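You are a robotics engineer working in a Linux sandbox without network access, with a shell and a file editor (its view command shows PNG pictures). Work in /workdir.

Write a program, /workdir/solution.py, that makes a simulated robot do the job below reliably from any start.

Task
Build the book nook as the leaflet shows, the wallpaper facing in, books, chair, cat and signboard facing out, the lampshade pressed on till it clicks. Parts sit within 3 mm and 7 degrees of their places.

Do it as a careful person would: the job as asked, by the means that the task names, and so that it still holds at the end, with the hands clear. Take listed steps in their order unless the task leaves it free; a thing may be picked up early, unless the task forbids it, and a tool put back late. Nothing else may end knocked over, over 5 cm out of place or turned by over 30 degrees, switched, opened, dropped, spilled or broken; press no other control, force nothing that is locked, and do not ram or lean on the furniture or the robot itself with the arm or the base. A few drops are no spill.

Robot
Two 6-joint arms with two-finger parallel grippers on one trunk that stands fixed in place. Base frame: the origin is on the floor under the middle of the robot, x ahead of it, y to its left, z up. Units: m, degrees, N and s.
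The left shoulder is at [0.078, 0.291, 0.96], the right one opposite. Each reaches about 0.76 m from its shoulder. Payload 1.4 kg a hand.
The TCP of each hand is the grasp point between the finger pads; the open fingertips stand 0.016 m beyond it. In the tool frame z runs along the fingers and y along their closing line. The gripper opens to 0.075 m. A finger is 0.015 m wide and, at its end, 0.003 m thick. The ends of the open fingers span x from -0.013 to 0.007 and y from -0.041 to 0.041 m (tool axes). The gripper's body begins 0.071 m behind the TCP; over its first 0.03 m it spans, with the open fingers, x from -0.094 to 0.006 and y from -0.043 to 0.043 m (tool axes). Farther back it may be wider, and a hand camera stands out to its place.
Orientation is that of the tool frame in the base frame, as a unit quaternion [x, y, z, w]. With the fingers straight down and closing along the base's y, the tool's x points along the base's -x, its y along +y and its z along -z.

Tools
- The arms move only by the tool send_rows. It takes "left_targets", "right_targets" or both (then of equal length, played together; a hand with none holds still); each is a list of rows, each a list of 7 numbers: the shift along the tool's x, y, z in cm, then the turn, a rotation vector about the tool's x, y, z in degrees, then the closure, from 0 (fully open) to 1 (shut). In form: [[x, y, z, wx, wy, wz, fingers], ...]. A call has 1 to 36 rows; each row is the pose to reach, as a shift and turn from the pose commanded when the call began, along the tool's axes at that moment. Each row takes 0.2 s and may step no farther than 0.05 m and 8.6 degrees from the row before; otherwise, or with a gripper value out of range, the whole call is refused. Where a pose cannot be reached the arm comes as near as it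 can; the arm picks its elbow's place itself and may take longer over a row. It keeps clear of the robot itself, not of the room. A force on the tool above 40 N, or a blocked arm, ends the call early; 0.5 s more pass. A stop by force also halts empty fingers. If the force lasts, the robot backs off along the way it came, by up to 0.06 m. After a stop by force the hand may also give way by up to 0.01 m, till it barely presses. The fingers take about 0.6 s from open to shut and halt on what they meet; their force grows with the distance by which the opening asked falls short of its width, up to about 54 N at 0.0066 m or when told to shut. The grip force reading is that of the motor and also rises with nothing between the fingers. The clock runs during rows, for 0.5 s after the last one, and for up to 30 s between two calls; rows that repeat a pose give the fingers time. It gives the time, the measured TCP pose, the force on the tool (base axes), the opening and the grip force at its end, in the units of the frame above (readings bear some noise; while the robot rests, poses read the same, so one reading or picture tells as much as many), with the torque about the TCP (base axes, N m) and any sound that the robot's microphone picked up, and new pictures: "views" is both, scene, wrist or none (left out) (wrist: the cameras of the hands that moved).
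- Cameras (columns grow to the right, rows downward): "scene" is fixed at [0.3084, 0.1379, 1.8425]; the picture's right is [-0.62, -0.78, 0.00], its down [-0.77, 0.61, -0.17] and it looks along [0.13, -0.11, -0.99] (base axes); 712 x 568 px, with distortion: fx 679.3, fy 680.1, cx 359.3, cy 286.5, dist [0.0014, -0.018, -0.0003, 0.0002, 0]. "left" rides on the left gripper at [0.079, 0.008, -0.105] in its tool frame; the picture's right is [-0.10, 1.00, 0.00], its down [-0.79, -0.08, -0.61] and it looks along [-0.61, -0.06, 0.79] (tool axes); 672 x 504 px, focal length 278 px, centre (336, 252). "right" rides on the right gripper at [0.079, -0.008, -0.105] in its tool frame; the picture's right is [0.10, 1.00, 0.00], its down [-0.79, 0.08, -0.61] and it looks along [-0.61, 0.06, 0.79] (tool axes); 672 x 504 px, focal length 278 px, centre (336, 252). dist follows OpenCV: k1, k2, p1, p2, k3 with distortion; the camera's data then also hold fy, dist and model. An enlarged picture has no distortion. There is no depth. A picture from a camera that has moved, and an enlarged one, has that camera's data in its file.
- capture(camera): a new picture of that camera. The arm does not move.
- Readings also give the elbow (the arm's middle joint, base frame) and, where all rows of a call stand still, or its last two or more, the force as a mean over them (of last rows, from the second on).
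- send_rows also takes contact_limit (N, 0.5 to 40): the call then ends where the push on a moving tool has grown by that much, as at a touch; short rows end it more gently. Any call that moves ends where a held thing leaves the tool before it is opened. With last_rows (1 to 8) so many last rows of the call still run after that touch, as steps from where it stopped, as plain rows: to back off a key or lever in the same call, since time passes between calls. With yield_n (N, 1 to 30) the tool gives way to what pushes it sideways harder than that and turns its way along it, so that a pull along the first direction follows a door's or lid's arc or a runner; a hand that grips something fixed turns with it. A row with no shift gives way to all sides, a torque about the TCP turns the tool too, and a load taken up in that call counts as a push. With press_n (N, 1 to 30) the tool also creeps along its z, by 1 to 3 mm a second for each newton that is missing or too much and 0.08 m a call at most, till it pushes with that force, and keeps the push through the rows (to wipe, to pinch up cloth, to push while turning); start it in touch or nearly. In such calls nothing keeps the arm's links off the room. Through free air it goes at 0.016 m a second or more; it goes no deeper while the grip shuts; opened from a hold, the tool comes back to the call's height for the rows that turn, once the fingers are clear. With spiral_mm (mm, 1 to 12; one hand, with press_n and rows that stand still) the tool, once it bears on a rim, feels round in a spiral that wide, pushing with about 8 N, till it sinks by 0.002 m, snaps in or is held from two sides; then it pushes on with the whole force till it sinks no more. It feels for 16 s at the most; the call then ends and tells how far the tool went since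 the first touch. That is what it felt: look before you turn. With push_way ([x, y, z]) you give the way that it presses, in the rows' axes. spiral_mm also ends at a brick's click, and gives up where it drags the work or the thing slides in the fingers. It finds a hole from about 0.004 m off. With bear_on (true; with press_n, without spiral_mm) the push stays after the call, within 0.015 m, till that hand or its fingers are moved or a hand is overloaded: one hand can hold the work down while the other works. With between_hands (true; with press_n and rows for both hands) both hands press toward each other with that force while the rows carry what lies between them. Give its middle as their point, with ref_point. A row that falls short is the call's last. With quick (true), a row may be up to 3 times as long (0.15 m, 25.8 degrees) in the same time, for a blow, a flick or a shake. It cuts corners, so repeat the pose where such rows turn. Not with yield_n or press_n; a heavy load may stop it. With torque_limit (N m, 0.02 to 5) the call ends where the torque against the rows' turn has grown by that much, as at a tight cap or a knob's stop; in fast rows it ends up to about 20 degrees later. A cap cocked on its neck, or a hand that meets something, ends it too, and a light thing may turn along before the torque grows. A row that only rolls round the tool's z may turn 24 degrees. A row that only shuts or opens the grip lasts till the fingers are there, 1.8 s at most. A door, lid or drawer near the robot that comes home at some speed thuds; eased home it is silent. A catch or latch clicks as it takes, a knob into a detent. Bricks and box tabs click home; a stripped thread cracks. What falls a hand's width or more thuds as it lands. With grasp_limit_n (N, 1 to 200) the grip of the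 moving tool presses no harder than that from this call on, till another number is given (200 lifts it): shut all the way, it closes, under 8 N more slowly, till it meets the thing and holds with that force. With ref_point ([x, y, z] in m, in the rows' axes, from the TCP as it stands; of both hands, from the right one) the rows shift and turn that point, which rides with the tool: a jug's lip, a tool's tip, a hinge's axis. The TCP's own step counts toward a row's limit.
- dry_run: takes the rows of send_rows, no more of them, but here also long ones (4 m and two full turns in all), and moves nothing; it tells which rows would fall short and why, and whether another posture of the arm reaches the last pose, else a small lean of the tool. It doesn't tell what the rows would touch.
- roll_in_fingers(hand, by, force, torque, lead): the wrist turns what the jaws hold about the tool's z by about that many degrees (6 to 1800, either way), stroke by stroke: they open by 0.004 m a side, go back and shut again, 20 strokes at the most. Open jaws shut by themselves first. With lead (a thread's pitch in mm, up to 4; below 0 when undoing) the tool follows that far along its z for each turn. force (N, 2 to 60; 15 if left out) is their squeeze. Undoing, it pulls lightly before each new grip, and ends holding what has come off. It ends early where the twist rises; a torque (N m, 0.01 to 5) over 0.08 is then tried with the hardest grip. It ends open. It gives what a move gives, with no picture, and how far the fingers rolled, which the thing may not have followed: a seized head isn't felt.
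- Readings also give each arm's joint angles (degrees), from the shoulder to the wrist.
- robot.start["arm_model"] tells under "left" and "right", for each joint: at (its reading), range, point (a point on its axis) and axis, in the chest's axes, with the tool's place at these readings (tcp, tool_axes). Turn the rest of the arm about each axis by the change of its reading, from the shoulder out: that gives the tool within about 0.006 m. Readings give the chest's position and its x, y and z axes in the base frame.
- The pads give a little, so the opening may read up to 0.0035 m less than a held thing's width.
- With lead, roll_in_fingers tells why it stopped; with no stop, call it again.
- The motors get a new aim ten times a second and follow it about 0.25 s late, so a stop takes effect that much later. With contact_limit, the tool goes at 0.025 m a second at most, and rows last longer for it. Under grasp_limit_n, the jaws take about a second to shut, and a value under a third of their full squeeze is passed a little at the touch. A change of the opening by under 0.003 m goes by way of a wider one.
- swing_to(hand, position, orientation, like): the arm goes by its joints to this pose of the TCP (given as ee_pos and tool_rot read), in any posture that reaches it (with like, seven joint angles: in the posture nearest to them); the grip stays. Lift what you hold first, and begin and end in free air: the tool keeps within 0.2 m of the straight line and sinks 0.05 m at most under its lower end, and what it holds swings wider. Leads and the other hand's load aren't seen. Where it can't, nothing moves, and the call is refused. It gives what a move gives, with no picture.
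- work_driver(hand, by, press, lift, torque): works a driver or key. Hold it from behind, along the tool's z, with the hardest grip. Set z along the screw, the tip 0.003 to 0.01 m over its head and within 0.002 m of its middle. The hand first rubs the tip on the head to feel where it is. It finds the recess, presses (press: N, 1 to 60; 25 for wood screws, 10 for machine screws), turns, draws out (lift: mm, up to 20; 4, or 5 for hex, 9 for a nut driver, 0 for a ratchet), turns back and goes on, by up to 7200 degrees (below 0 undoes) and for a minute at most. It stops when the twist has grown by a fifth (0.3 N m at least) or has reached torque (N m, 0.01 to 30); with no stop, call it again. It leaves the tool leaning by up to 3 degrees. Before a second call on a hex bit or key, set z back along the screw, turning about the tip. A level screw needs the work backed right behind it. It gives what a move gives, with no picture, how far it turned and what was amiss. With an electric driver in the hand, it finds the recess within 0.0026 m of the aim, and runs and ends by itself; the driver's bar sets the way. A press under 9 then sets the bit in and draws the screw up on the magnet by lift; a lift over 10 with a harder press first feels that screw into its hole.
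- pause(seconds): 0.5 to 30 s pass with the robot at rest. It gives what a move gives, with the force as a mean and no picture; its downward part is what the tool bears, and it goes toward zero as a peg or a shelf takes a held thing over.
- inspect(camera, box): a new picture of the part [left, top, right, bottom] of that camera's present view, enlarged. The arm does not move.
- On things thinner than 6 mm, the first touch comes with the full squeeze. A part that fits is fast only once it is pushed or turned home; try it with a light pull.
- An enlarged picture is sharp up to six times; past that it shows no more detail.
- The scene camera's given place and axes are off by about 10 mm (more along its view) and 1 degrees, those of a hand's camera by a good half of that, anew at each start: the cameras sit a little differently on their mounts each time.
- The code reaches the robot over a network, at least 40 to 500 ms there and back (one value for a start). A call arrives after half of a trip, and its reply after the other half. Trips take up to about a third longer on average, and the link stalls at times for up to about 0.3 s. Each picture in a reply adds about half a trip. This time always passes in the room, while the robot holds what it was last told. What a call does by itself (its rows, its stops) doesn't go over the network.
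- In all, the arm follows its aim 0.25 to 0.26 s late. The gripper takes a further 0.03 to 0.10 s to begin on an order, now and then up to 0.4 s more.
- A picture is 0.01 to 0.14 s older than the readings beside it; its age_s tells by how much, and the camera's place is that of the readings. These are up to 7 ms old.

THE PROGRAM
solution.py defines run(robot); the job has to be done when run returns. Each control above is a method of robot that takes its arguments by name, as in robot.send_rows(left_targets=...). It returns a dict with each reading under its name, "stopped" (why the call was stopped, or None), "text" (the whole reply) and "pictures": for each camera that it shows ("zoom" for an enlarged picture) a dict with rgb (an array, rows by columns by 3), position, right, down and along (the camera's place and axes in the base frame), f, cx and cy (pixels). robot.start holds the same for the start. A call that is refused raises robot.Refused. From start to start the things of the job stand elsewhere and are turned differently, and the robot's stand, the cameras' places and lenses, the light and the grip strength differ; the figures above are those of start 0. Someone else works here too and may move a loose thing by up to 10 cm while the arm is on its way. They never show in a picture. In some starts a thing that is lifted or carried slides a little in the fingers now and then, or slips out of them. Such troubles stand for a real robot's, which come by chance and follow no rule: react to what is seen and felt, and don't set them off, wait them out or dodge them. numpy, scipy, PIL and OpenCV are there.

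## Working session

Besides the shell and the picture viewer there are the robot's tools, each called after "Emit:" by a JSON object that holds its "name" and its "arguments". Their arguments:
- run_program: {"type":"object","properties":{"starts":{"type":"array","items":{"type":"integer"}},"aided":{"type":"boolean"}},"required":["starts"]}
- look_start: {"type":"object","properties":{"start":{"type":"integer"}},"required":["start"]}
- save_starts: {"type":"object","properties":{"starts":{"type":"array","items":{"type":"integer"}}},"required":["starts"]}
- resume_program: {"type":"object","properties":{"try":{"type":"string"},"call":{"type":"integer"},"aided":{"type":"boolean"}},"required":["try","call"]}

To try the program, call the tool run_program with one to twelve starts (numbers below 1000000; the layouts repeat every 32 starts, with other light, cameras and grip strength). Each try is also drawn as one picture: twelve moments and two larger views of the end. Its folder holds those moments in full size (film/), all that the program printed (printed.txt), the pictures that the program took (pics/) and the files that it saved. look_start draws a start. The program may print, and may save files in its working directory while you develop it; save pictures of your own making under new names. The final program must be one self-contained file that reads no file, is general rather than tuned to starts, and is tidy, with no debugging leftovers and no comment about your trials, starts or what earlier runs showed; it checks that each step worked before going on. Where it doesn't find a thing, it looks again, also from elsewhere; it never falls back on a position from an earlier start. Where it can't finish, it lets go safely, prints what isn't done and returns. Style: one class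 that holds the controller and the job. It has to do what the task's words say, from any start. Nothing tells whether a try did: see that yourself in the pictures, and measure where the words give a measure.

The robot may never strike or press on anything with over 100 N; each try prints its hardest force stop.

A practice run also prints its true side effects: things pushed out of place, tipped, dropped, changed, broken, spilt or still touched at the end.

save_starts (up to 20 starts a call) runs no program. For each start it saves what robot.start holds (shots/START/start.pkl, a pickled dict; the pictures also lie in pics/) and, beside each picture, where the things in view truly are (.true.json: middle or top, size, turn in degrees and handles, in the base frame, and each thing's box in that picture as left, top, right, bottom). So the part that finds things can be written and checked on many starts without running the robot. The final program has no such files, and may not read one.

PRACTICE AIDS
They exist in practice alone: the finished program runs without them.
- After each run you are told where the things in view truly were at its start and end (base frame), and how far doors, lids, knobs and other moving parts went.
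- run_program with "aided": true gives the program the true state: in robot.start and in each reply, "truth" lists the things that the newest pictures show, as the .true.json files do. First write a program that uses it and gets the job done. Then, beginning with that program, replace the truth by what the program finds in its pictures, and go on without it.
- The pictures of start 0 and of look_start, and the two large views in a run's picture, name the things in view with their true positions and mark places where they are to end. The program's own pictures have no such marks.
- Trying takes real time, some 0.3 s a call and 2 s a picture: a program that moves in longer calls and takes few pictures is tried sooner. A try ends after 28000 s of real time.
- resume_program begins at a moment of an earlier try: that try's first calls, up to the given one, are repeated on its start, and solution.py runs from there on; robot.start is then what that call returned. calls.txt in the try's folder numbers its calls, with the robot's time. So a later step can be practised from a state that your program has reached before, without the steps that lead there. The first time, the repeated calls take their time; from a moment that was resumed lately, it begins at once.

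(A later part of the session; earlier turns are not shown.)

```bash
cd /workdir && cat src/arm.py src/room.py
```

```text
# ---------------------------------------------------------------- the arms

SHOULDER, UPPER, FOREARM, FOREARM_RISE, WRIST = 0.02, 0.264, 0.245, 0.06, 0.0737
HAND = np.array([0.044, 0, 0.1666])
OPEN = 0.075
STIFFNESS = np.array([80, 80, 80, 10, 10, 10])
ROW = np.array([100, 100, 100, 1 / RAD, 1 / RAD, 1 / RAD])


def eased(count):
    """Shares of a way that begins and ends slowly."""
    shares = np.arange(1, count + 1) / count
    return shares - 0.45 * np.sin(2 * math.pi * shares) / (2 * math.pi)


def finger_shape(gap):
    """The two fingers as the hand's camera sees them, in the tool frame."""
    levels = [(16, -5.6, -0.4, 2.2), (-9.5, -27.3, 0.2, 6.9), (-42, -59.6, 2.9, 20.2)]
    rings = [np.array([(x, gap / MM / 2 + y, z) for x in (back, 6.5) for y in ys]) for z, back, *ys in levels]
    shape = Shape([Solid(np.r_[a, b] * (1, side, 1), BLACK) for side in (-1, 1) for a, b in zip(rings, rings[1:])])
    real = shape.edges[:, :2, 2].max(1) - np.minimum(shape.edges[:, :2, 2].min(1), 0) > 5 * MM
    shape.edges, shape.crease = shape.edges[real], np.zeros(real.sum(), bool)
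    return shape


PALM = Shape([box((-97, 8), (-66, 66), (-88, -43), BLACK, False),
              lathe([(30, -197), (30, -88)], UNKNOWN, (-44, 0), 8, False),
              box((-125, -15), (-30, 30), (-197, -137), UNKNOWN, False)])


class Arm:
    """One arm: its kinematics, its readings, the pose it was told and the pose it is believed to have."""

    def __init__(self, robot, side, belief):
        self.robot, self.side, self.belief = robot, side, belief
        left = side == "left"
        self.signs = np.array([-1, 1, 1, 1, -1, -1.0]) if left else np.ones(6)
        self.base = np.array([0.06, 0.3 if left else -0.3, 0.96])
        ends = np.array(robot.start["arm_model"][side]["range"]).T
        self.limits = np.sort([self.own_angles(end) for end in ends], axis=0)
        self.keys = [side + " joints", side + " slop"]
        self.eye_keys = self.keys + [side + " eye"]
        self.forget()
        self.angles = self.own_angles(robot.start[side + "_joint angles"])
        self.aim = self.forward(self.angles)
        self.slack, self.closure, self.load, self.held_gap = np.zeros(3), 0.0, None, 0.0
        self.hitch, self.adrift, self.snapped = None, False, False
        self.rest = np.array([0.045, 0.535, 1.02, 94 * RAD, 0.05]) * ((1, 1, 1, 1, 1) if left else (1, -1, 1, -1, 1))
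        self.lag, self.friction = np.zeros(6), np.array([0.2, 0.55, 0.55, 0.35, 0.2, 0.2]) * RAD
        self.note(robot.start)
        self.lens, self.balance = View(robot.start["pictures"][side]), None
        self.mount = inv(self.forward(self.angles)) @ self.lens.given

    def forget(self):
        """Back to what is known beforehand of the joints' offsets, sag and backlash and of the camera's mount."""
        self.belief.reset(self.side + " joints", np.r_[np.full(6, 2 * RAD), np.full(3, 0.03), np.full(3, 0.15 * RAD),
                                                       np.full(3, 0.5 * MM)])
        self.belief.reset(self.side + " slop", np.full(6, 0.12 * RAD))
        self.belief.reset(self.side + " eye", spread(6, 6, 0.6, 0.6))

    def own_angles(self, reading):
        return (np.array(reading)[[0, 1, 3, 4, 5, 6]] - (0, 0, 0, 0, 90, 0)) * RAD * self.signs

    def forward(self, q):
        pitches = np.cumsum(q[1:4])
        s, c = np.sin(pitches), np.cos(pitches)
        out = SHOULDER + UPPER * s[0] + FOREARM * s[1] - FOREARM_RISE * c[1] + WRIST * s[2]
        up = UPPER * c[0] + FOREARM * c[1] + FOREARM_RISE * s[1] + WRIST * c[2]
        T = turn(2, q[0]) @ turn(1, pitches[2]) @ turn(0, q[4]) @ turn(2, q[5])
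        T[:3, 3] = self.base + (out * math.cos(q[0]), out * math.sin(q[0]), up) + T[:3, :3] @ HAND
        return T

    def solve(self, poses):
        """Joint angles for one or many poses, and the room that is left: to the joints' ends and to full stretch."""
        R = poses[..., :3, :3]
        wrist = poses[..., :3, 3] - R @ HAND - self.base
        azimuth = np.arctan2(wrist[..., 1], wrist[..., 0])
        c, s = np.cos(azimuth)[..., None], np.sin(azimuth)[..., None]
        out, side = c * R[..., 0, :] + s * R[..., 1, :], c * R[..., 1, :] - s * R[..., 0, :]
        pitch = np.arctan2(out[..., 2], R[..., 2, 2]) % (2 * math.pi)
        r = np.hypot(wrist[..., 0], wrist[..., 1]) - SHOULDER - WRIST * np.sin(pitch)
        h = wrist[..., 2] - WRIST * np.cos(pitch)
        lower = math.hypot(FOREARM, FOREARM_RISE)
        bend = np.arccos(np.clip((r * r + h * h - UPPER ** 2 - lower ** 2) / (2 * UPPER * lower), -1, 1))
        shoulder = np.arctan2(r, h) - np.arctan2(lower * np.sin(bend), UPPER + lower * np.cos(bend))
        elbow = bend + math.atan2(FOREARM_RISE, FOREARM)
        q = np.stack([azimuth, shoulder, elbow, pitch - shoulder - elbow, -np.arcsin(np.clip(side[..., 2], -1, 1)),
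                      np.arctan2(side[..., 0], side[..., 1])], -1)
        return q, np.minimum(q - self.limits[0], self.limits[1] - q).min(-1), UPPER + lower - np.hypot(r, h)

    def error(self, q):
        """How far the links stand from the motors' readings, by the joints' offsets and their sag."""
        values = self.belief[self.side + " joints"]
        fore = q[..., 1] + q[..., 2]
        wrist = 0.1 * np.sin(fore + q[..., 3])
        elbow = wrist + 1.6 * (FOREARM * np.sin(fore) - FOREARM_RISE * np.cos(fore))
        none = np.zeros_like(fore)
        sag = np.stack([none, elbow + 0.69 * np.sin(q[..., 1]), elbow, wrist, none, none], -1)
        return values[:6] + sag * np.r_[0, values[6:9], 0, 0]

    @property
    def pose(self):
        values = self.belief[self.side + " joints"]
        q = self.angles + self.error(self.angles) + self.belief[self.side + " slop"]
        q[[0, 4, 5]] += values[9:12] * self.slack
        T = self.forward(q)
        T[:3, 3] += values[12:]
        return T

    @property
    def camera(self):
        return self.pose @ self.mount @ from_vector(self.belief[self.side + " eye"])

    @property
    def bodies(self):
        at = self.pose
        return [Body(finger_shape(self.gap), at), Body(PALM, at)]

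    def motor_angles(self, poses):
        """The readings at which the tool will truly have these poses, if it goes there from where it is."""
        values, slop = self.belief[self.side + " joints"], self.belief[self.side + " slop"]
        q = self.solve(shift(*-values[12:]) @ poses)[0]
        q = q - self.error(q - self.error(q))
        q -= slop * np.exp(-np.abs(q - self.angles) / (2 * RAD))
        step = (q - self.angles)[..., [0, 4, 5]] - values[9:12] * self.slack
        q[..., [0, 4, 5]] -= values[9:12] * np.clip(self.slack + step / (0.1 * RAD), -1, 1)
        return q

    def note(self, reply):
        """Takes the readings of a reply; the tool's place makes the joint angles finer."""
        self.reply, self.gap = reply, reply[self.side + "_finger_gap"]
        self.snapped |= any(sound in reply["text"].partition("heard")[2] for sound in ("snap", "click"))
        coarse = self.own_angles(reply[self.side + "_joint angles"])
        tool = pose(Rotation.from_quat(reply[self.side + "_tool_rot"]).as_matrix(), reply[self.side + "_ee_pos"])

        def misses(q):
            return np.r_[(q - coarse) / (0.05 * RAD), slight(inv(tool) @ self.forward(q)) / spread(0.1, 0.1, 0.06, 0.06)]

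        slope = np.array([(misses(coarse + 1e-5 * way) - misses(coarse)) / 1e-5 for way in np.eye(6)]).T
        self.take_angles(coarse - np.linalg.lstsq(slope, misses(coarse), rcond=None)[0])

    def take_angles(self, angles):
        step, self.angles = angles - self.angles, angles
        self.slack = np.clip(self.slack + step[[0, 4, 5]] / (0.1 * RAD), -1, 1)
        kept = np.exp(-np.abs(step) / (2 * RAD) - min(0.1, np.abs(step).max() / (2 * RAD)))
        self.belief.fade(self.side + " slop", kept, 0.12 * RAD * np.sqrt(1 - kept ** 2))

    def send(self, aims, closure=None, **options):
        """Plays rows to these poses, which are given as the motors read them."""
        self.closure = self.closure if closure is None else closure
        for first in range(0, len(aims), 36):
            rows = [[*(to_vector(inv(self.aim) @ aim) * ROW).tolist(), self.closure] for aim in aims[first:first + 36]]
            self.note(self.robot.send_rows(**{self.side + "_targets": rows}, **options))
            self.aim = aims[first + len(rows) - 1]
            self.hitch = self.reply["stopped"] or ("out of reach" in self.reply["text"] and "out of reach")
            if self.hitch:
                self.aim, self.adrift = self.forward(self.angles + self.lag), True
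                break
        return not self.hitch

    def swing(self, aim):
        self.note(self.robot.swing_to(hand=self.side, position=aim[:3, 3].tolist(),
                                      orientation=Rotation.from_matrix(aim[:3, :3]).as_quat().tolist()))
        self.aim, self.hitch, self.adrift = aim, None, False

    def lead(self, q, coming_from):
        """By how much the joints' aims must lead on the way to these angles, for their friction."""
        return self.lag + self.friction * np.clip((q - coming_from) / (0.12 * RAD), -1, 1)

    def bend(self, q, force, point):
        """By how much more they must lead to push with this force, at a point given in the tool's frame."""
        slope = [(apply(self.forward(q + 1e-5 * way), point) - apply(self.forward(q), point)) / 1e-5 for way in np.eye(6)]
        return np.array(slope) @ force / STIFFNESS

    def play(self, angles, **options):
        """Sends rows to these aims of the joints, with more rows where a step is too long."""
        rows, last = [], self.aim
        for aim in map(self.forward, angles):
            way = to_vector(inv(last) @ aim)
            count = math.ceil(max(np.linalg.norm(way[:3]) / 0.045, np.linalg.norm(way[3:]) / (8.3 * RAD), 1e-6))
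            rows += [blend(last, aim, (k + 1) / count) for k in range(count)]
            last = aim
        return self.send(rows, **options)

    def learn_lag(self, coming_from):
        """After a move through free air, the joints that went far tell how much they trail their aim."""
        way = self.angles - coming_from
        miss = (self.solve(self.aim)[0] - self.angles - self.lag - self.friction * np.sign(way))
        miss = np.where(np.abs(way) > 0.5 * RAD, np.clip(miss, -RAD, RAD), 0)
        self.lag = np.clip(self.lag + 0.4 * miss, -0.8 * RAD, 0.8 * RAD)
        self.friction = np.clip(self.friction + 0.15 * miss * np.sign(way), 0.1 * RAD, RAD)

    def go(self, target, step=0.012):
        """A straight move through free air to a true pose."""
        start, here = self.angles, self.pose
        way = to_vector(inv(here) @ target)
        shares = eased(2 + math.ceil(max(np.linalg.norm(way[:3]) / step, np.linalg.norm(way[3:]) / (4 * RAD))))
        angles = self.motor_angles(np.array([blend(here, target, share) for share in np.r_[0, shares]]))
        if self.play(angles + self.lead(angles[-1], start)):
            self.learn_lag(start)

    def follow(self, states, **options):
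        """Goes through free air along these states, one in each row."""
        angles = np.r_[[self.angles], self.motor_angles(poses_of(states))]
        before = angles[np.maximum(np.arange(len(angles)) - 2, 0)]
        if self.play((angles + self.lead(angles, before))[1:], **options):
            self.learn_lag(before[-1])

    def push(self, stations, point, step):
        """Goes through true poses, each with the force that a point, given in the tool's frame, is to bear down with."""
        poses, forces = [self.pose], [np.zeros(3)]
        for target, force in stations:
            here, felt = poses[-1], forces[-1]
            turned = np.linalg.norm(to_vector(inv(here) @ target)[3:])
            count = math.ceil(max(math.dist(apply(here, point), apply(target, point)) / step, 0.06 * turned / step,
                                  math.dist(felt, force) / 3, 1))
            poses += [blend(here, target, (k + 1) / count) for k in range(count)]
            forces += [felt + (force - felt) * (k + 1) / count for k in range(count)]
        angles, deeper = (self.motor_angles(shift(z=-depth) @ np.array(poses)) for depth in (0, 1.5 * MM))
        before = angles[np.maximum(np.arange(len(angles)) - 2, 0)] + angles - deeper
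        self.play(angles + self.lead(angles, before) + [self.bend(q, force, point) for q, force in zip(angles, forces)])
        self.belief.fade(self.side + " slop", np.full(6, 0.7), np.full(6, 0.12 * RAD))

    def relax(self):
        """Takes back all push, so that the hand stays where it is when it lets go."""
        aim, slack = self.solve(self.aim)[0], self.angles + self.lag
        self.play([(aim + slack) / 2, slack])

    def set_gap(self, gap, **options):
        return self.send([self.aim], float(np.clip(1 - gap / OPEN, 0, 1)), **options)

    def inspect(self, box):
        picture = self.robot.inspect(camera=self.side, box=box)["pictures"]["zoom"]
        self.take_angles(self.solve(View(picture).given @ inv(self.mount))[0])
        return picture


class SceneCamera:
    """The fixed camera."""

    def __init__(self, robot, belief):
        self.robot, self.belief, self.eye_keys = robot, belief, ["scene eye"]
        self.lens = View(robot.start["pictures"]["scene"])
        self.balance = None
        self.forget()

    def forget(self):
        self.belief.reset("scene eye", spread(10, 16, 1, 1))

    @property
    def camera(self):
        return self.lens.given @ from_vector(self.belief["scene eye"])

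    def inspect(self, box):
        return self.robot.inspect(camera="scene", box=box)["pictures"]["zoom"]


# ---------------------------------------------------------------- free room and ways through it

MARGINS = np.array([1.5, 3, 5, 8, 12, 19, 30]) * MM
CELL, MAP_CORNER, MAP_SIZE = 1.5 * MM, np.array([0.05, -0.78]), (680, 1100)


def grid(*ranges, pitch=8.0):
    """Points on the outside of a box, given in mm."""
    ticks = [np.linspace(a, b, int(math.ceil((b - a) / pitch)) + 1) for a, b in ranges]
    points = np.stack(np.meshgrid(*ticks), -1).reshape(-1, 3)
    return points[((points == points.min(0)) | (points == points.max(0))).any(1)] * MM


@functools.lru_cache(64)
def finger_cloud(gap):
    slices = []
    for z in np.r_[16:-10:-4, -12:-52:-7]:
        back, thick = np.interp(-z, (-16, 0, 40, 50), (-6, -18, -60, -95)), np.interp(-z, (-16, 10, 50), (3, 7.5, 24))
        slices.append(grid((back, 7), (gap / MM / 2, gap / MM / 2 + thick), (z, z), pitch=5 if z > -10 else 9))
    return np.concatenate([part * (1, side, 1) for part in slices for side in (-1, 1)])


@functools.lru_cache(64)
def palm_cloud(gap):
    wide, around = gap / MM / 2 + 28, np.arange(40) * math.pi / 20
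    wrist = [np.c_[r * np.cos(around) - 44, r * np.sin(around), np.full(40, z)] * MM
             for r, z in ((30, -110), (45, -137), (80, -140), (70, -195))]
    return np.concatenate([grid((-97, 7), (-wide, wide), (-50, -50), pitch=9), grid((-97, 7), (-48, 48), (-88, -62), pitch=13),
                           grid((7, 67), (-10, 10), (-122, -108), pitch=14),
                           grid((67, 95), (-22, 22), (-122, -99), pitch=10), *wrist])


class Room:
    """Maps of how high the things reach, each grown by one of the margins."""

    def __init__(self, bodies, ground=0.0):
        pieces = [apply(body.pose, solid.points) for body in bodies for solid in body.shape.solids]
        pieces = [(points[:, 2].max(), cv2.convexHull(np.int32(np.round((points[:, 1::-1] - MAP_CORNER[::-1]) / CELL * 8))))
                  for points in pieces if points[:, 2].max() > ground]
        self.maps = np.empty((len(MARGINS), *MAP_SIZE), np.int16)
        for heights, margin in zip(self.maps, MARGINS):
            heights[:] = round((ground + margin) * 1e4)
            for top, outline in sorted(pieces, key=lambda piece: piece[0]):
                cv2.fillConvexPoly(heights, outline, round((top + margin) * 1e4), shift=3)
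                cv2.polylines(heights, [outline], True, round((top + margin) * 1e4), round(2 * margin / CELL), shift=3)

    def lift(self, poses, cloud, levels):
        """By how much each pose must rise for these points, carried by it, to keep the margin of this number."""
        result, levels = np.zeros(len(poses)), np.broadcast_to(levels, len(poses)).astype(np.int32)
        for first in range(0, len(poses), 60):
            some = slice(first, first + 60)
            rows = np.float32(poses[some, :3].transpose(1, 0, 2))
            x, y, z = rows.reshape(-1, 4).dot(np.float32(np.c_[cloud, np.ones(len(cloud))].T)).reshape(3, -1, len(cloud))
            i, j = (np.clip((v - corner) / CELL + 0.5, 0, size - 1).astype(np.int32)
                    for v, corner, size in zip((x, y), MAP_CORNER.tolist(), MAP_SIZE))
            tops = self.maps.ravel()[(levels[some, None] * MAP_SIZE[0] + i) * MAP_SIZE[1] + j]
            result[some] = (tops * np.float32(1e-4) - z).max(1)
        return result

    def clearance(self, poses, cloud):
        """For each pose, the widest margin by which these points keep clear."""
        kept = np.zeros(len(poses), int)
        for step in (4, 2, 1):
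            kept += step * (self.lift(poses, cloud, kept + step - 1) < 0)
        return np.r_[0, MARGINS][kept]

    def in_sight(self, eyes, points, short=8 * MM):
        """Whether the lines from the eyes are free up to a little short of the points."""
        eyes, points = np.broadcast_arrays(eyes, points)
        lines = np.zeros((len(eyes), 4, 4))
        lines[:, :3, 3] = points + short * unit(eyes - points)
        lines[:, :3, 0] = eyes - lines[:, :3, 3]
        return self.lift(lines, np.outer(np.linspace(0, 1, 50) ** 2, (1, 0, 0)), 0) < 0


def poses_of(states):
    """Tool poses from rows of x, y, z, heading and lean."""
    x, y, z, heading, lean = np.moveaxis(np.asarray(states, float), -1, 0)
    ch, sh, cl, sl, none = np.cos(heading), np.sin(heading), np.cos(lean), np.sin(lean), 0 * x
    rows = [(-ch * cl, -sh, ch * sl, x), (-sh * cl, ch, sh * sl, y), (-sl, none, -cl, z), (none, none, none, none + 1)]
    return np.stack([np.stack(row, -1) for row in rows], -2)


def state_of(T, arm):
    """The reverse, with the heading counted the way that this arm's wrist can turn."""
    azimuth = math.atan2(*(T[1::-1, 3] - arm.base[1::-1]))
    return np.r_[T[:3, 3], azimuth + wrap(math.atan2(-T[0, 1], T[1, 1]) - azimuth), math.atan2(-T[2, 0], -T[2, 2])]


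LEVEL_SCALE = np.array([1, 1, 0, 0.12, 0.2])


def arch(along, heights):
    """The lowest bow that stays above these heights."""
    points = np.r_[np.c_[along, heights], [(along[0], -1), (along[-1], -1)]]
    top = np.sort([k for k in ConvexHull(points).vertices if k < len(along)])
    return np.interp(along, along[top], heights[top])


def find_way(arm, room, cloud, start, goal):
    """States of the tool, one for each row, on a way that keeps well clear of all things; None if there is none."""
    ends, random = np.array([start, goal]), np.random.default_rng(0)
    own = room.clearance(poses_of(ends), cloud)
    _, own_joints, own_stretch = arm.solve(poses_of(ends))

    def length(a, b):
        return np.linalg.norm((b - a) * LEVEL_SCALE, axis=-1)

    def reachable(states):
        _, joints, stretch = arm.solve(poses_of(states))
        return (joints > min(3 * RAD, own_joints.min() - 0.5 * RAD)) & (stretch > min(4 * MM, own_stretch.min() - MM))

    def raised(states, margin):
        wanted = np.minimum(margin, (own + 0.5 * length(states[:, None], ends)).min(1))
        levels = np.maximum(np.searchsorted(MARGINS, wanted + 1e-6) - 1, 0)
        return states + np.outer(np.maximum(room.lift(poses_of(states), cloud, levels), 0), (0, 0, 1, 0, 0))

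    def course(a, b, margin):
        states = np.linspace(a, b, int(length(a, b) / (0.7 * margin)) + 2)
        out = np.array([a, b])[:, :2] - arm.base[:2]
        radius, azimuth = (np.linspace(*pair, len(states)) for pair in (np.hypot(*out.T), np.arctan2(*out.T[::-1])))
        states[:, :2] = arm.base[:2] + radius[:, None] * np.c_[np.cos(azimuth), np.sin(azimuth)]
        states = raised(states, margin)
        along = np.cumsum(np.r_[0, length(states[:-1], states[1:]) + 1e-6])
        states[:, 2] = arch(along, states[:, 2])
        return states if reachable(states).all() else None

    steps = [(far * math.cos(end[3] + a), far * math.sin(end[3] + a), 0, 0, 0) + end for end in ends
             for a in np.arange(8) * math.pi / 4 for far in (0.05, 0.11, 0.18)]
    between = start + random.random((150, 1)) * (goal - start)
    between[:, :2] += (arm.base[:2] - between[:, :2]) * random.uniform(-0.3, 0.55, (150, 1))
    between += random.normal(size=(150, 5)) * (0.04, 0.04, 0, 0.3, 0.25)
    for margin in MARGINS[:1:-1]:
        legs = [course(start, goal, margin)]
        if legs[0] is None:
            nodes = raised(np.r_[steps, between], margin)
            nodes = nodes[reachable(nodes)]
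            nodes = nodes[np.argsort(length(start, nodes) + length(nodes, goal))]
            legs = join(nodes, ends, functools.partial(course, margin=margin), length)
        if legs:
            return paced(np.concatenate([[start], *legs, [goal]]), margin)
    return None


def join(nodes, ends, course, length):
    """Legs from one end to the other by way of one node, or else of two."""
    firsts, lasts = [], []
    for node in nodes:
        first, last = course(ends[0], node), course(node, ends[1])
        if first is not None and last is not None:
            return [first, last]
        firsts += [] if first is None else [first]
        lasts += [] if last is None else [last]
    pairs = sorted(itertools.product(firsts, lasts),
                   key=lambda pair: sum(length(*leg) for leg in itertools.pairwise((ends[0], pair[0][-1], pair[1][0], ends[1]))))
    for first, last in pairs[:250]:
        middle = course(first[-1], last[0])
        if middle is not None:
            return [first, middle, last]
    return None


def paced(states, margin):
    """One state for each row: slow at the ends, at sharp corners and where there is little room."""
    steps = np.diff(states, axis=0) * (1, 1, 1, 0.27, 0.27)
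    keep = np.linalg.norm(steps, axis=1) > 1e-5
    states, steps = states[np.r_[True, keep]], steps[keep]
    along = np.cumsum(np.r_[0, np.linalg.norm(steps, axis=1)])
    straight = np.r_[-1, (unit(steps[1:]) * unit(steps[:-1])).sum(1), -1][:len(along)]
    limits, rows = np.interp(straight, (0, 1), (5 * MM, 12 * MM + 0.8 * margin)), [0.0]
    while rows[-1] < along[-1]:
        rows.append(rows[-1] + min(np.sqrt(limits ** 2 + 9 * MM * np.abs(along - rows[-1])).min(), 12 * MM + 0.8 * margin))
    rows = np.array(rows[1:] or [1.0]) * along[-1] / max(rows[-1], 1e-9)
    return np.stack([np.interp(rows, along, column) for column in states.T], -1)


def ramp(value, least, plenty):
    """A cost that is 0 where there is plenty, 2 at the least that will do and endless below."""
    return np.where(value < least, np.inf, 2 * (np.maximum(plenty - value, 0) / (plenty - least)) ** 2)


def reach_costs(arm, tools, rise):
    """How hard it is for an arm to take these poses and those that lie so much above them."""
    costs = []
    for height in (0, rise):
        q, joints, stretch = arm.solve(shift(z=height) @ tools)
        costs.append(ramp(joints, 4 * RAD, 14 * RAD) + ramp(stretch, 3 * MM, 30 * MM)
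                     + 0.3 * np.abs(q[..., 4]) + 0.15 * np.abs(q[..., 5]))
    return np.maximum(*costs)


def room_costs(arm, tools, gaps, body, others):
    """How hard it is to have the hand at these poses around a body, and by how much the fingers keep clear."""
    room, whole = Room(others), Room(others + [body], TABLE_Z)
    fingers, palm = np.zeros(len(tools)), np.zeros(len(tools))
    for gap in np.unique(gaps):
        fingers[gaps == gap] = room.clearance(shift(z=4 * MM) @ tools[gaps == gap], finger_cloud(gap))
        palm[gaps == gap] = whole.clearance(tools[gaps == gap], palm_cloud(gap))
    seen = room.in_sight((tools @ arm.mount)[:, :3, 3], tools[:, :3, 3])
    return 2 * ramp(fingers, 1.4 * MM, 9 * MM) + 1.5 * ramp(palm, 2.9 * MM, 14 * MM) + 2.0 * ~seen, fingers


def corners_at(poses, shape):
    return np.einsum("nij,kj->nki", poses[:, :3, :3], shape.corners) + poses[:, None, :3, 3]


def around(at, xs, ys, angles):
    """Poses that are shifted and turned from this one, by millimetres and degrees."""
    return np.array([shift(x * MM, y * MM) @ at @ turn(2, angle * RAD) for x in xs for y in ys for angle in angles])


def footprint(*bodies):
    return cv2.convexHull(np.float32(np.concatenate([apply(body.pose, body.shape.corners)[:, :2] for body in bodies])))[:, 0]


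def distance_between(one, two):
    """The widest gap along any side of two convex outlines; it is below 0 where they overlap."""
    gaps = []
    for a, b in ((one, two), (two, one)):
        normals = unit((np.roll(a, -1, 0) - a)[:, ::-1] * (1, -1))
        gaps.append(((b @ normals.T).min(0) - (a @ normals.T).max(0)).max())
    return max(gaps)
```

```bash
cd /workdir && cat src/eyes.py && cat exp/dbg.py
```

```text
# ---------------------------------------------------------------- looking

def in_line(eye, targets, bodies):
    """The bodies that may stand before or right behind the targets, seen from the eye."""
    def cone(body):
        to = apply(body.pose, (body.shape.low + body.shape.high) / 2) - eye
        radius, distance = np.linalg.norm(body.shape.high - body.shape.low) / 2, np.linalg.norm(to)
        return to / distance, math.asin(radius / distance) if radius < distance else math.pi

    cones = [cone(target) for target in targets]
    return [body for body in bodies for other, wide in [cone(body)]
            if any(math.acos(np.clip(way @ other, -1, 1)) < width + wide + 0.02 for way, width in cones)]


def blur_of(view, bodies, covariance):
    """By how many pixels bodies may stand off their expected place, with this uncertainty of the first."""
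    root, frame = np.linalg.cholesky(covariance), bodies[0].pose
    corners = np.concatenate([apply(inv(frame) @ body.pose, body.shape.corners) for body in bodies])
    pixels = view.project(apply(frame, corners))
    seen = view.inside(pixels, -150) | ~view.inside(pixels, -150).any()
    shifts = [view.project(apply(frame @ from_vector(0.1 * v), corners)) - pixels for v in root.T]
    return float(np.median(10 * np.sqrt(np.square(shifts).sum((0, 2)))[seen]))


def with_model_error(fit, eye, body):
    """A fit's evidence and pull, weakened by what the drawn shape may differ from the real one."""
    size = np.linalg.norm(body.shape.high - body.shape.low) / 2
    sight = apply(inv(body.pose), eye)
    error = np.diag(np.r_[np.full(3, 0.1 * MM), np.full(3, 0.12 * MM / size)] ** 2)
    error[:3, :3] += np.outer(sight, sight) * (0.12 * MM / size) ** 2
    weaken = np.linalg.inv(np.eye(6) + fit.evidence @ error)
    return weaken @ fit.evidence, weaken @ (fit.evidence + fit.prior) @ fit.vector


def mat_balance(rgb):
    """What has to be added to a picture's log colours to give the mat its own colour."""
    level, balance = logs(rgb[::3, ::3]).reshape(-1, 3), np.zeros(3)
    for width in (0.15, 0.1, 0.06):
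        mat = (np.abs(chroma(level + balance) - chroma(logs(MAT))) < width).all(1) & (level.mean(1) > 4)
        if mat.mean() > 0.02:
            balance = logs(MAT) - np.median(level[mat], 0)
    return balance


def likeness(level, paint, width=0.1, sheens=(0, 20, 50)):
    """How well log colours agree with a paint, lit or shaded, with or without a sheen: from 0 to 1."""
    red, green, blue = np.moveaxis(level, -1, 0)
    bright = (red + green + blue) / 3
    variance = width ** 2 + (3.5 * np.exp(-bright)) ** 2
    misses = [((red - green - r + g) ** 2 + (blue - green - b + g) ** 2) / variance
              + (np.maximum(np.abs(bright - (r + g + b) / 3 + 0.2) - 0.55, 0) / 0.25) ** 2
              for r, g, b in [logs(np.add(paint, sheen)) for sheen in sheens]]
    return np.exp(-0.5 * np.min(misses, 0))


class Colours:
    """Judges by the colours in a view whether bodies stand at a place. What known bodies cover says nothing."""

    def __init__(self, view, known):
        self.view, self.level = view, logs(view.smooth) + view.balance
        self.mat = likeness(self.level, MAT, 0.055, (0,))
        covered = np.zeros(self.mat.shape, np.uint8)
        for points in [apply(body.pose, solid.points) for body in known for solid in body.shape.solids]:
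            if ((points - view.eye) @ view.pose[:3, 2]).max() > 0.02:
                outline = cv2.convexHull(np.int32(np.clip(view.project(points), -2e4, 2e4) + 0.5))
                cv2.fillConvexPoly(covered, outline, 1)
                cv2.polylines(covered, [outline], True, 1, 2)
        self.open = np.pad(1 - covered[1:-1, 1:-1], 1).astype(np.float32)
        self.maps = {}

    def agreement(self, paint):
        """A map that is high where the view has this paint; a paint of -1 is the mat, and of 0 any other."""
        if paint not in self.maps:
            like = likeness(self.level, paint) if paint[0] > 0 else 0.6
            self.maps[paint] = (self.open * (self.mat if paint[0] < 0 else (1 - self.mat) * like)).ravel()
        return self.maps[paint]

    def cells(self, points, motions):
        """The numbers of the pixels that show each point after each motion."""
        view = self.view
        rows = np.float32((inv(view.pose) @ motions)[:, :3].transpose(1, 0, 2)).reshape(-1, 4)
        *sides, depth = rows.dot(np.float32(np.c_[points, np.ones(len(points))].T)).reshape(3, len(motions), -1)
        column, row = (np.clip(side / np.maximum(depth, 1e-3) * f + centre + 0.5, 0, size - 1).astype(np.int32)
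                       for side, f, centre, size in zip(sides, view.f.tolist(), view.centre.tolist(), view.size.tolist()))
        return row * int(view.size[0]) + column

    def template(self, bodies, count):
        """Points on the bodies as the view would show them, with their paints, and on a rim of mat around them."""
        points = np.concatenate([apply(body.pose, body.shape.points) for body in bodies])
        rim = 3 * MM + 0.04 * np.ptp(points, axis=0).max()
        pixels = self.view.project(np.concatenate([points + rim * way for way in np.r_[np.eye(3), -np.eye(3)]]))
        pixels = np.clip(pixels, -self.view.size, 2 * self.view.size)
        area = max(cv2.contourArea(cv2.convexHull(np.float32(pixels))), 1)
        ticks = [np.arange(a, b + 1, math.sqrt(area / (4 * count))) for a, b in zip(pixels.min(0), pixels.max(0))]
        rays = self.view.rays(np.stack(np.meshgrid(*ticks), -1).reshape(-1, 2))
        depth, paints, _ = cast(self.view.eye, rays, bodies)
        grown = cast(self.view.eye, rays, bodies, -rim)[0]
        inner, random = np.isfinite(depth), np.random.default_rng(0)
        paints, depth = np.where(inner[:, None], np.nan_to_num(paints), -1), np.where(inner, depth, grown)
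        some = np.concatenate([random.permutation(np.flatnonzero(k))[:count] for k in (inner, np.isfinite(grown) & ~inner)])
        return self.view.eye + rays[some] * depth[some, None], paints[some]

    def scores(self, bodies, motions=np.eye(4)[None], count=130):
        """For each motion of the bodies: how well the view agrees with them, and the share of them in sight."""
        points, paints = self.template(bodies, count)
        cells, inner = self.cells(points, motions), paints[:, 0] >= 0
        agreed, seen = np.zeros(cells.shape, np.float32), self.open.ravel()[cells]
        for paint in np.unique(paints, axis=0):
            same = (paints == paint).all(1)
            agreed[:, same] = self.agreement(tuple(paint))[cells[:, same]]
        body, rim = (agreed[:, k].sum(1) / (0.85 * seen[:, k].sum(1) + 0.15 * k.sum() + 1e-6) for k in (inner, ~inner))
        return body * (0.35 + 0.65 * rim), seen[:, inner].sum(1) / max(inner.sum(), 1)

    def align(self, bodies, at, covariance, tries=400, rounds=5):
        """The score and the pose, near this one, at which the view agrees best with bodies given around the origin."""
        random, mean, root = np.random.default_rng(0), np.zeros(6), np.linalg.cholesky(covariance)
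        weigh = np.linalg.inv(root).T
        for _ in range(rounds):
            there, vectors = at @ from_vector(mean), mean + random.normal(size=(tries, 6)) @ root.T
            scores = self.scores([Body(body.shape, there @ body.pose) for body in bodies],
                                 at @ from_vectors(vectors) @ inv(there), 150)[0]
            best = np.argsort(0.002 * np.square(vectors @ weigh).sum(1) - scores)[:tries // 16]
            mean, root = vectors[best].mean(0), np.linalg.cholesky(np.cov(vectors[best].T) + 0.2 * root @ root.T)
        return scores[best].mean(), at @ from_vector(mean)

    def search(self, bodies, symmetry, mat_outline):
        """The likeliest poses on the table, best first, for bodies that are given around the origin."""
        points = np.concatenate([apply(body.pose, body.shape.points) for body in bodies])
        size, z = np.ptp(points, axis=0)[:2], TABLE_Z - points[:, 2].min()
        pitch = 1.5 * MM + 0.05 * size.min()
        places = np.stack(np.meshgrid(np.arange(0.2, 0.85, pitch), np.arange(-0.65, 0.8, pitch), z), -1).reshape(-1, 3)
        places = places[self.view.inside(self.view.project(places)) & (inside(mat_outline, places) > 4 * MM + 0.2 * size.min())]
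        if not len(places):
            return []
        core = [(x, y, points[:, 2].mean()) for x, y in itertools.product(np.linspace(-0.24, 0.24, 4) * size.min(), repeat=2)]
        filled = (self.open * (1 - self.mat)).ravel()[self.cells(core, from_vectors(places))].mean(1)
        places, rough, fine = places[filled >= min(0.3, filled.max())], [], []
        middle, step = places.mean(0), 15 * RAD if size.max() < 0.1 else 10 * RAD
        for yaw in np.arange(0, 2 * math.pi / symmetry - 1e-6, step) if symmetry else [0]:
            there = [Body(body.shape, upright(*middle, yaw) @ body.pose) for body in bodies]
            scores = self.scores(there, from_vectors(places - middle), 50)[0]
            rough += [(scores[k], places[k], yaw) for k in np.argsort(-scores)[:100]]
        deviations = spread(1.5 * pitch / MM, 0.01, 0.01, 12 if symmetry else 0.01)
        while rough and len(fine) < 4:
            _, place, yaw = max(rough, key=lambda entry: entry[0])
            fine.append(self.align(bodies, upright(*place, yaw), np.diag(deviations ** 2)))
            rough = [entry for entry in rough if math.dist(entry[1], place) > 0.7 * size.min()]
        return sorted(fine, key=lambda entry: -entry[0])


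def outline_of_mat(view):
    """Corners of the mat, as far as the view shows it."""
    mat = np.uint8(likeness(logs(view.smooth) + view.balance, MAT, 0.06, (0,)) > 0.4)
    _, labels, stats, _ = cv2.connectedComponentsWithStats(cv2.morphologyEx(mat, cv2.MORPH_OPEN, np.ones((5, 5))))
    areas = stats[1:, cv2.CC_STAT_AREA]
    pixels = np.argwhere(np.isin(labels, 1 + np.flatnonzero(areas > 0.08 * areas.max())))[:, ::-1]
    return view.on_level(cv2.convexHull(np.float32(pixels))[:, 0], TABLE_Z)[:, :2]


def inside(outline, points):
    """How far points lie inside a convex outline, seen from above."""
    planes = ConvexHull(outline).equations
    return -(points[..., :2] @ planes[:, :2].T + planes[:, 2]).max(-1)


def books_in_front(view, shelf):
    """Whether the books are at a shelf's -y, judged by the long side that the view shows."""
    side = np.sign(apply(inv(shelf), view.eye)[1])
    points = np.stack(np.meshgrid(np.linspace(-22, 22, 60), side * 9.95, np.linspace(10, 22, 7)), -1)[0] * MM
    level = logs(view.sample(view.project(apply(shelf, points))))
    pattern = np.median(np.abs(level[3:] - level[:-3]).mean((0, 2)))
    return (pattern > 0.1) == (side < 0)

import time, pickle, sys; SENDS=open('sends.pkl','wb')
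LOG=open('log.txt','w'); FITS=open('fits.pkl','wb')
SC=np.array([1e3,1e3,1e3,1/RAD,1/RAD,1/RAD]); J=[None]
def log(*a):
    LOG.write(' '.join(np.array2string(x,precision=1 if np.abs(x).max()>.5 else 2,suppress_small=True,max_line_width=200) if isinstance(x,np.ndarray) else f'{x:.3g}' if isinstance(x,float) else str(x) for x in a)+'\n'); LOG.flush()
NPIC=[0]; NCALL=[0]
def clock(job=None): return round(max(a.reply['clock'] for a in J[0].arms))
class Counted:
    def __init__(s,r): s.r=r; s.start=r.start; s.Refused=r.Refused
    def __getattr__(s,n):
        def f(**k):
            NCALL[0]+=1; r=getattr(s.r,n)(**k); s.last=r
            extra=[l for l in r.get('text','').split('\n') if not l.startswith(('left_','right_','left joints','right joints','chest','clock','stops so far','picture','zoom','Picture'))and l.strip()]
            if n!='inspect' and (extra or r.get('stopped')): log('      call',NCALL[0],r.get('stopped'),str(extra)[:300])
            return r
        return f
def patch(name):
    def deco(f):
        old=getattr(BookNook,name); setattr(BookNook,name,lambda *a,**k:f(old,*a,**k))
    return deco
@patch('__init__')
def _(old,self,robot): J[0]=self; old(self,Counted(robot))
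@patch('picture')
def _(old,self,eye,*a,**k):
    v=old(self,eye,*a,**k); NPIC[0]+=1; v.n=NPIC[0]; v.call=NCALL[0]; v.drawn={}; return v
def draw(view,name,f):
    if f.count>12:
        view.drawn[name]=visible_edges(view,[Body(b.shape,f.motion@b.pose) for b in f.bodies],f.others,900)[1]
    im=(255*(view.rgb[:,:,::-1]/255)**0.75).astype(np.uint8)
    for i,px in enumerate(view.drawn.values()):
        for u in np.round(px).astype(int): im[u[1],u[0]]=[(255,255,0),(255,0,255),(0,255,255),(0,255,0)][i%4]
    cv2.imwrite(f'p{view.n:03d}.jpg',im,[1,88])
@patch('fit')
def _(old,self,eye,view,thing,*a,**k):
    t=time.process_time(); f=old(self,eye,view,thing,*a,**k)
    log(f'      fit p{view.n} {getattr(eye,"side","scene")[0]} {thing.name} {f.support:.2f} n{f.count} d',f.vector*SC,'sd',np.sqrt(np.diag(f.covariance))*SC,f'{time.process_time()-t:.1f}s')
    if thing.name not in view.drawn: draw(view,thing.name,f)
    return f
@patch('accept')
def _(old,self,eye,view,thing,f):
    draw(view,thing.name,f); old(self,eye,view,thing,f)
    pickle.dump(dict(n=view.n,call=view.call,name=thing.name,eye=getattr(eye,'side','scene'),cam=eye.camera,pose=thing.pose,held=isinstance(thing.parent,Arm),support=f.support,balance=view.balance,
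       hand=(eye.pose,eye.gap) if isinstance(eye,Arm) else None,others=[(b.name,b.pose) for b in f.others if b.name]),FITS); FITS.flush()
def told(name,show):
    @patch(name)
    def _(old,self,*a,**k):
        log(f'{"  "*DEPTH[0]}> {name}',*show(*a),f't{clock()} c{NCALL[0]} cpu{time.process_time():.0f}'); DEPTH[0]+=1
        try: return old(self,*a,**k)
        finally: DEPTH[0]-=1
DEPTH=[0]
def xyz(T): return np.r_[T[:3,3]*1e3,yaw_of(T)/RAD]
for n_,s_ in dict(survey=lambda:(),review=lambda:(),calibrate=lambda a:(a.side,),examine=lambda p:(p.name,),explore=lambda m,v:([t.name for t in m],),
    take=lambda a,t,k:(a.side,t.name,'lean',LEANS[k%len(LEANS)],'head',t.kind.grips[k].heading,'skew',t.kind.grips[k].skew,xyz(t.pose)),
    mount=lambda a,p:(p.name,'gap',a.gap*1e3,'in hand',to_vector(inv(turn(1,math.pi))@p.relative)*SC),set_down=lambda a,s:(xyz(s),),slide=lambda b,h,g:(b.name,xyz(b.pose),xyz(g)),let_go=lambda a,p:()).items(): told(n_,s_)
@patch('recognise')
def _(old,self,eye,view,thing,at):
    r=old(self,eye,view,thing,at); log('    recognise',thing.name,float(r[0]),xyz(r[1])); return r
def miss(job,part):
    M=inv(job.seat(part))@part.pose; M=M@min(part.kind.turns,key=lambda T:abs(yaw_of(M@T))); return to_vector(M)*SC
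@patch('look')
def _(old,self,arm,part):
    before=miss(self,part); old(self,arm,part); log('    look',f'p{NPIC[0]}',part.name,'before',before,'after',miss(self,part),'F',np.array(arm.reply[arm.side+'_force']))
_books=books_in_front
def books_in_front(view,shelf):
    side = np.sign(apply(inv(shelf), view.eye)[1])
    points = np.stack(np.meshgrid(np.linspace(-22, 22, 60), side * 9.95, np.linspace(10, 22, 7)), -1)[0] * MM
    level = logs(view.sample(view.project(apply(shelf, points))))
    log('    books p%d'%view.n,float(np.median(np.abs(level[3:] - level[:-3]).mean((0, 2)))),side); return _books(view,shelf)
def save(job,name):
    S=dict(b=(job.belief.blocks,job.belief.mean,job.belief.covariance),n=NPIC[0],calls=NCALL[0],
      things={n:(getattr(t.parent,'name',getattr(t.parent,'side',None)),t.local,t.seated) for n,t in job.things.items()},
      arms=[dict({k:v for k,v in vars(a).items() if k not in('robot','belief','reply','lens','load')},load=a.load.name if a.load else None) for a in job.arms],
      scene=(job.scene.lens.given,job.scene.balance),extra={k:v for k,v in vars(job).items() if k not in('robot','belief','arms','scene','things','floor','parts','rack')},
      layout=dict(mat=job.mat,poses={t.name:t.pose for t in job.things.values() if t.known}))
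    pickle.dump(S,open(name,'wb'))
def load(job,name):
    S=pickle.load(open(name,'rb')); job.belief.blocks,job.belief.mean,job.belief.covariance=S['b']; NPIC[0]=S['n']; NCALL[0]=S['calls']; par=dict(job.things,**{a.side:a for a in job.arms})
    for n,(p,l,s) in S['things'].items(): t=job.things[n]; t.parent=par.get(p); t.local=l; t.seated=s
    for a,d in zip(job.arms,S['arms']): vars(a).update(d); a.load=job.things.get(a.load)
    job.scene.lens.given,job.scene.balance=S['scene']; vars(job).update(S['extra'])
@patch('step')
def _(old,self):
    save(self,f's{NCALL[0]:04d}.pkl'); return old(self)
def calib(job):
    for arm in job.arms:
        b=job.belief[arm.side+' joints']; log(arm.side,'offsets',b[:6]/RAD,'sag',b[6:9]*100,'backlash',b[9:12]/RAD,'eye',job.belief[arm.side+' eye']*SC,'lag',arm.lag/RAD,'fric',arm.friction/RAD)
_send=Arm.send
def send(self,aims,*a,**k):
    q0,a0,lag,fr=self.angles,self.solve(self.aim)[0],self.lag,self.friction
    r=_send(self,aims,*a,**k)
    pickle.dump(dict(side=self.side,call=NCALL[0],q0=q0,a0=a0,aims=self.solve(np.array(aims))[0],q=self.angles,lag=lag,fr=fr,load=getattr(self.load,'name',None),by=sys._getframe(2).f_code.co_name,F=self.reply[self.side+'_force']),SENDS); SENDS.flush()
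    res=(self.solve(self.aim)[0]-self.angles)/RAD
    if (np.abs(res).max()>2 and not self.load) or VERBOSE[0]:
        log('      send',self.side,len(aims),'q',self.angles/RAD,'aim-q',res,'tcp',self.pose[:3,3]*1e3)
        
    return r
Arm.send=send; VERBOSE=[0]
_tr=Trouble.__init__
def _t(self,text,lost=None): log('!! TROUBLE',text,f't{clock()} c{NCALL[0]} p{NPIC[0]}'); _tr(self,text,lost)
Trouble.__init__=_t
@patch('get_to_know')
def _(old,self):
    old(self); log('get_to_know ok'); calib(self); save(self,'end.pkl')
@patch('approve')
def _(old,self,arm,part):
    try: old(self,arm,part)
    finally:
        if part.known: log('    APPROVE',f'p{NPIC[0]}',part.name,part.seated,miss(self,part))
_run=run
def run(robot):
    import traceback
    try: _run(robot)
    except Exception: log('Traceback',traceback.format_exc()[-700:]); print(traceback.format_exc()[-80:])
    job=J[0]; save(job,'last.pkl'); log('END',f't{clock()} c{NCALL[0]} p{NPIC[0]} cpu{time.process_time():.0f}',[p.name for p in job.parts if not p.seated]); print('seated',sum(p.seated for p in job.parts))
```

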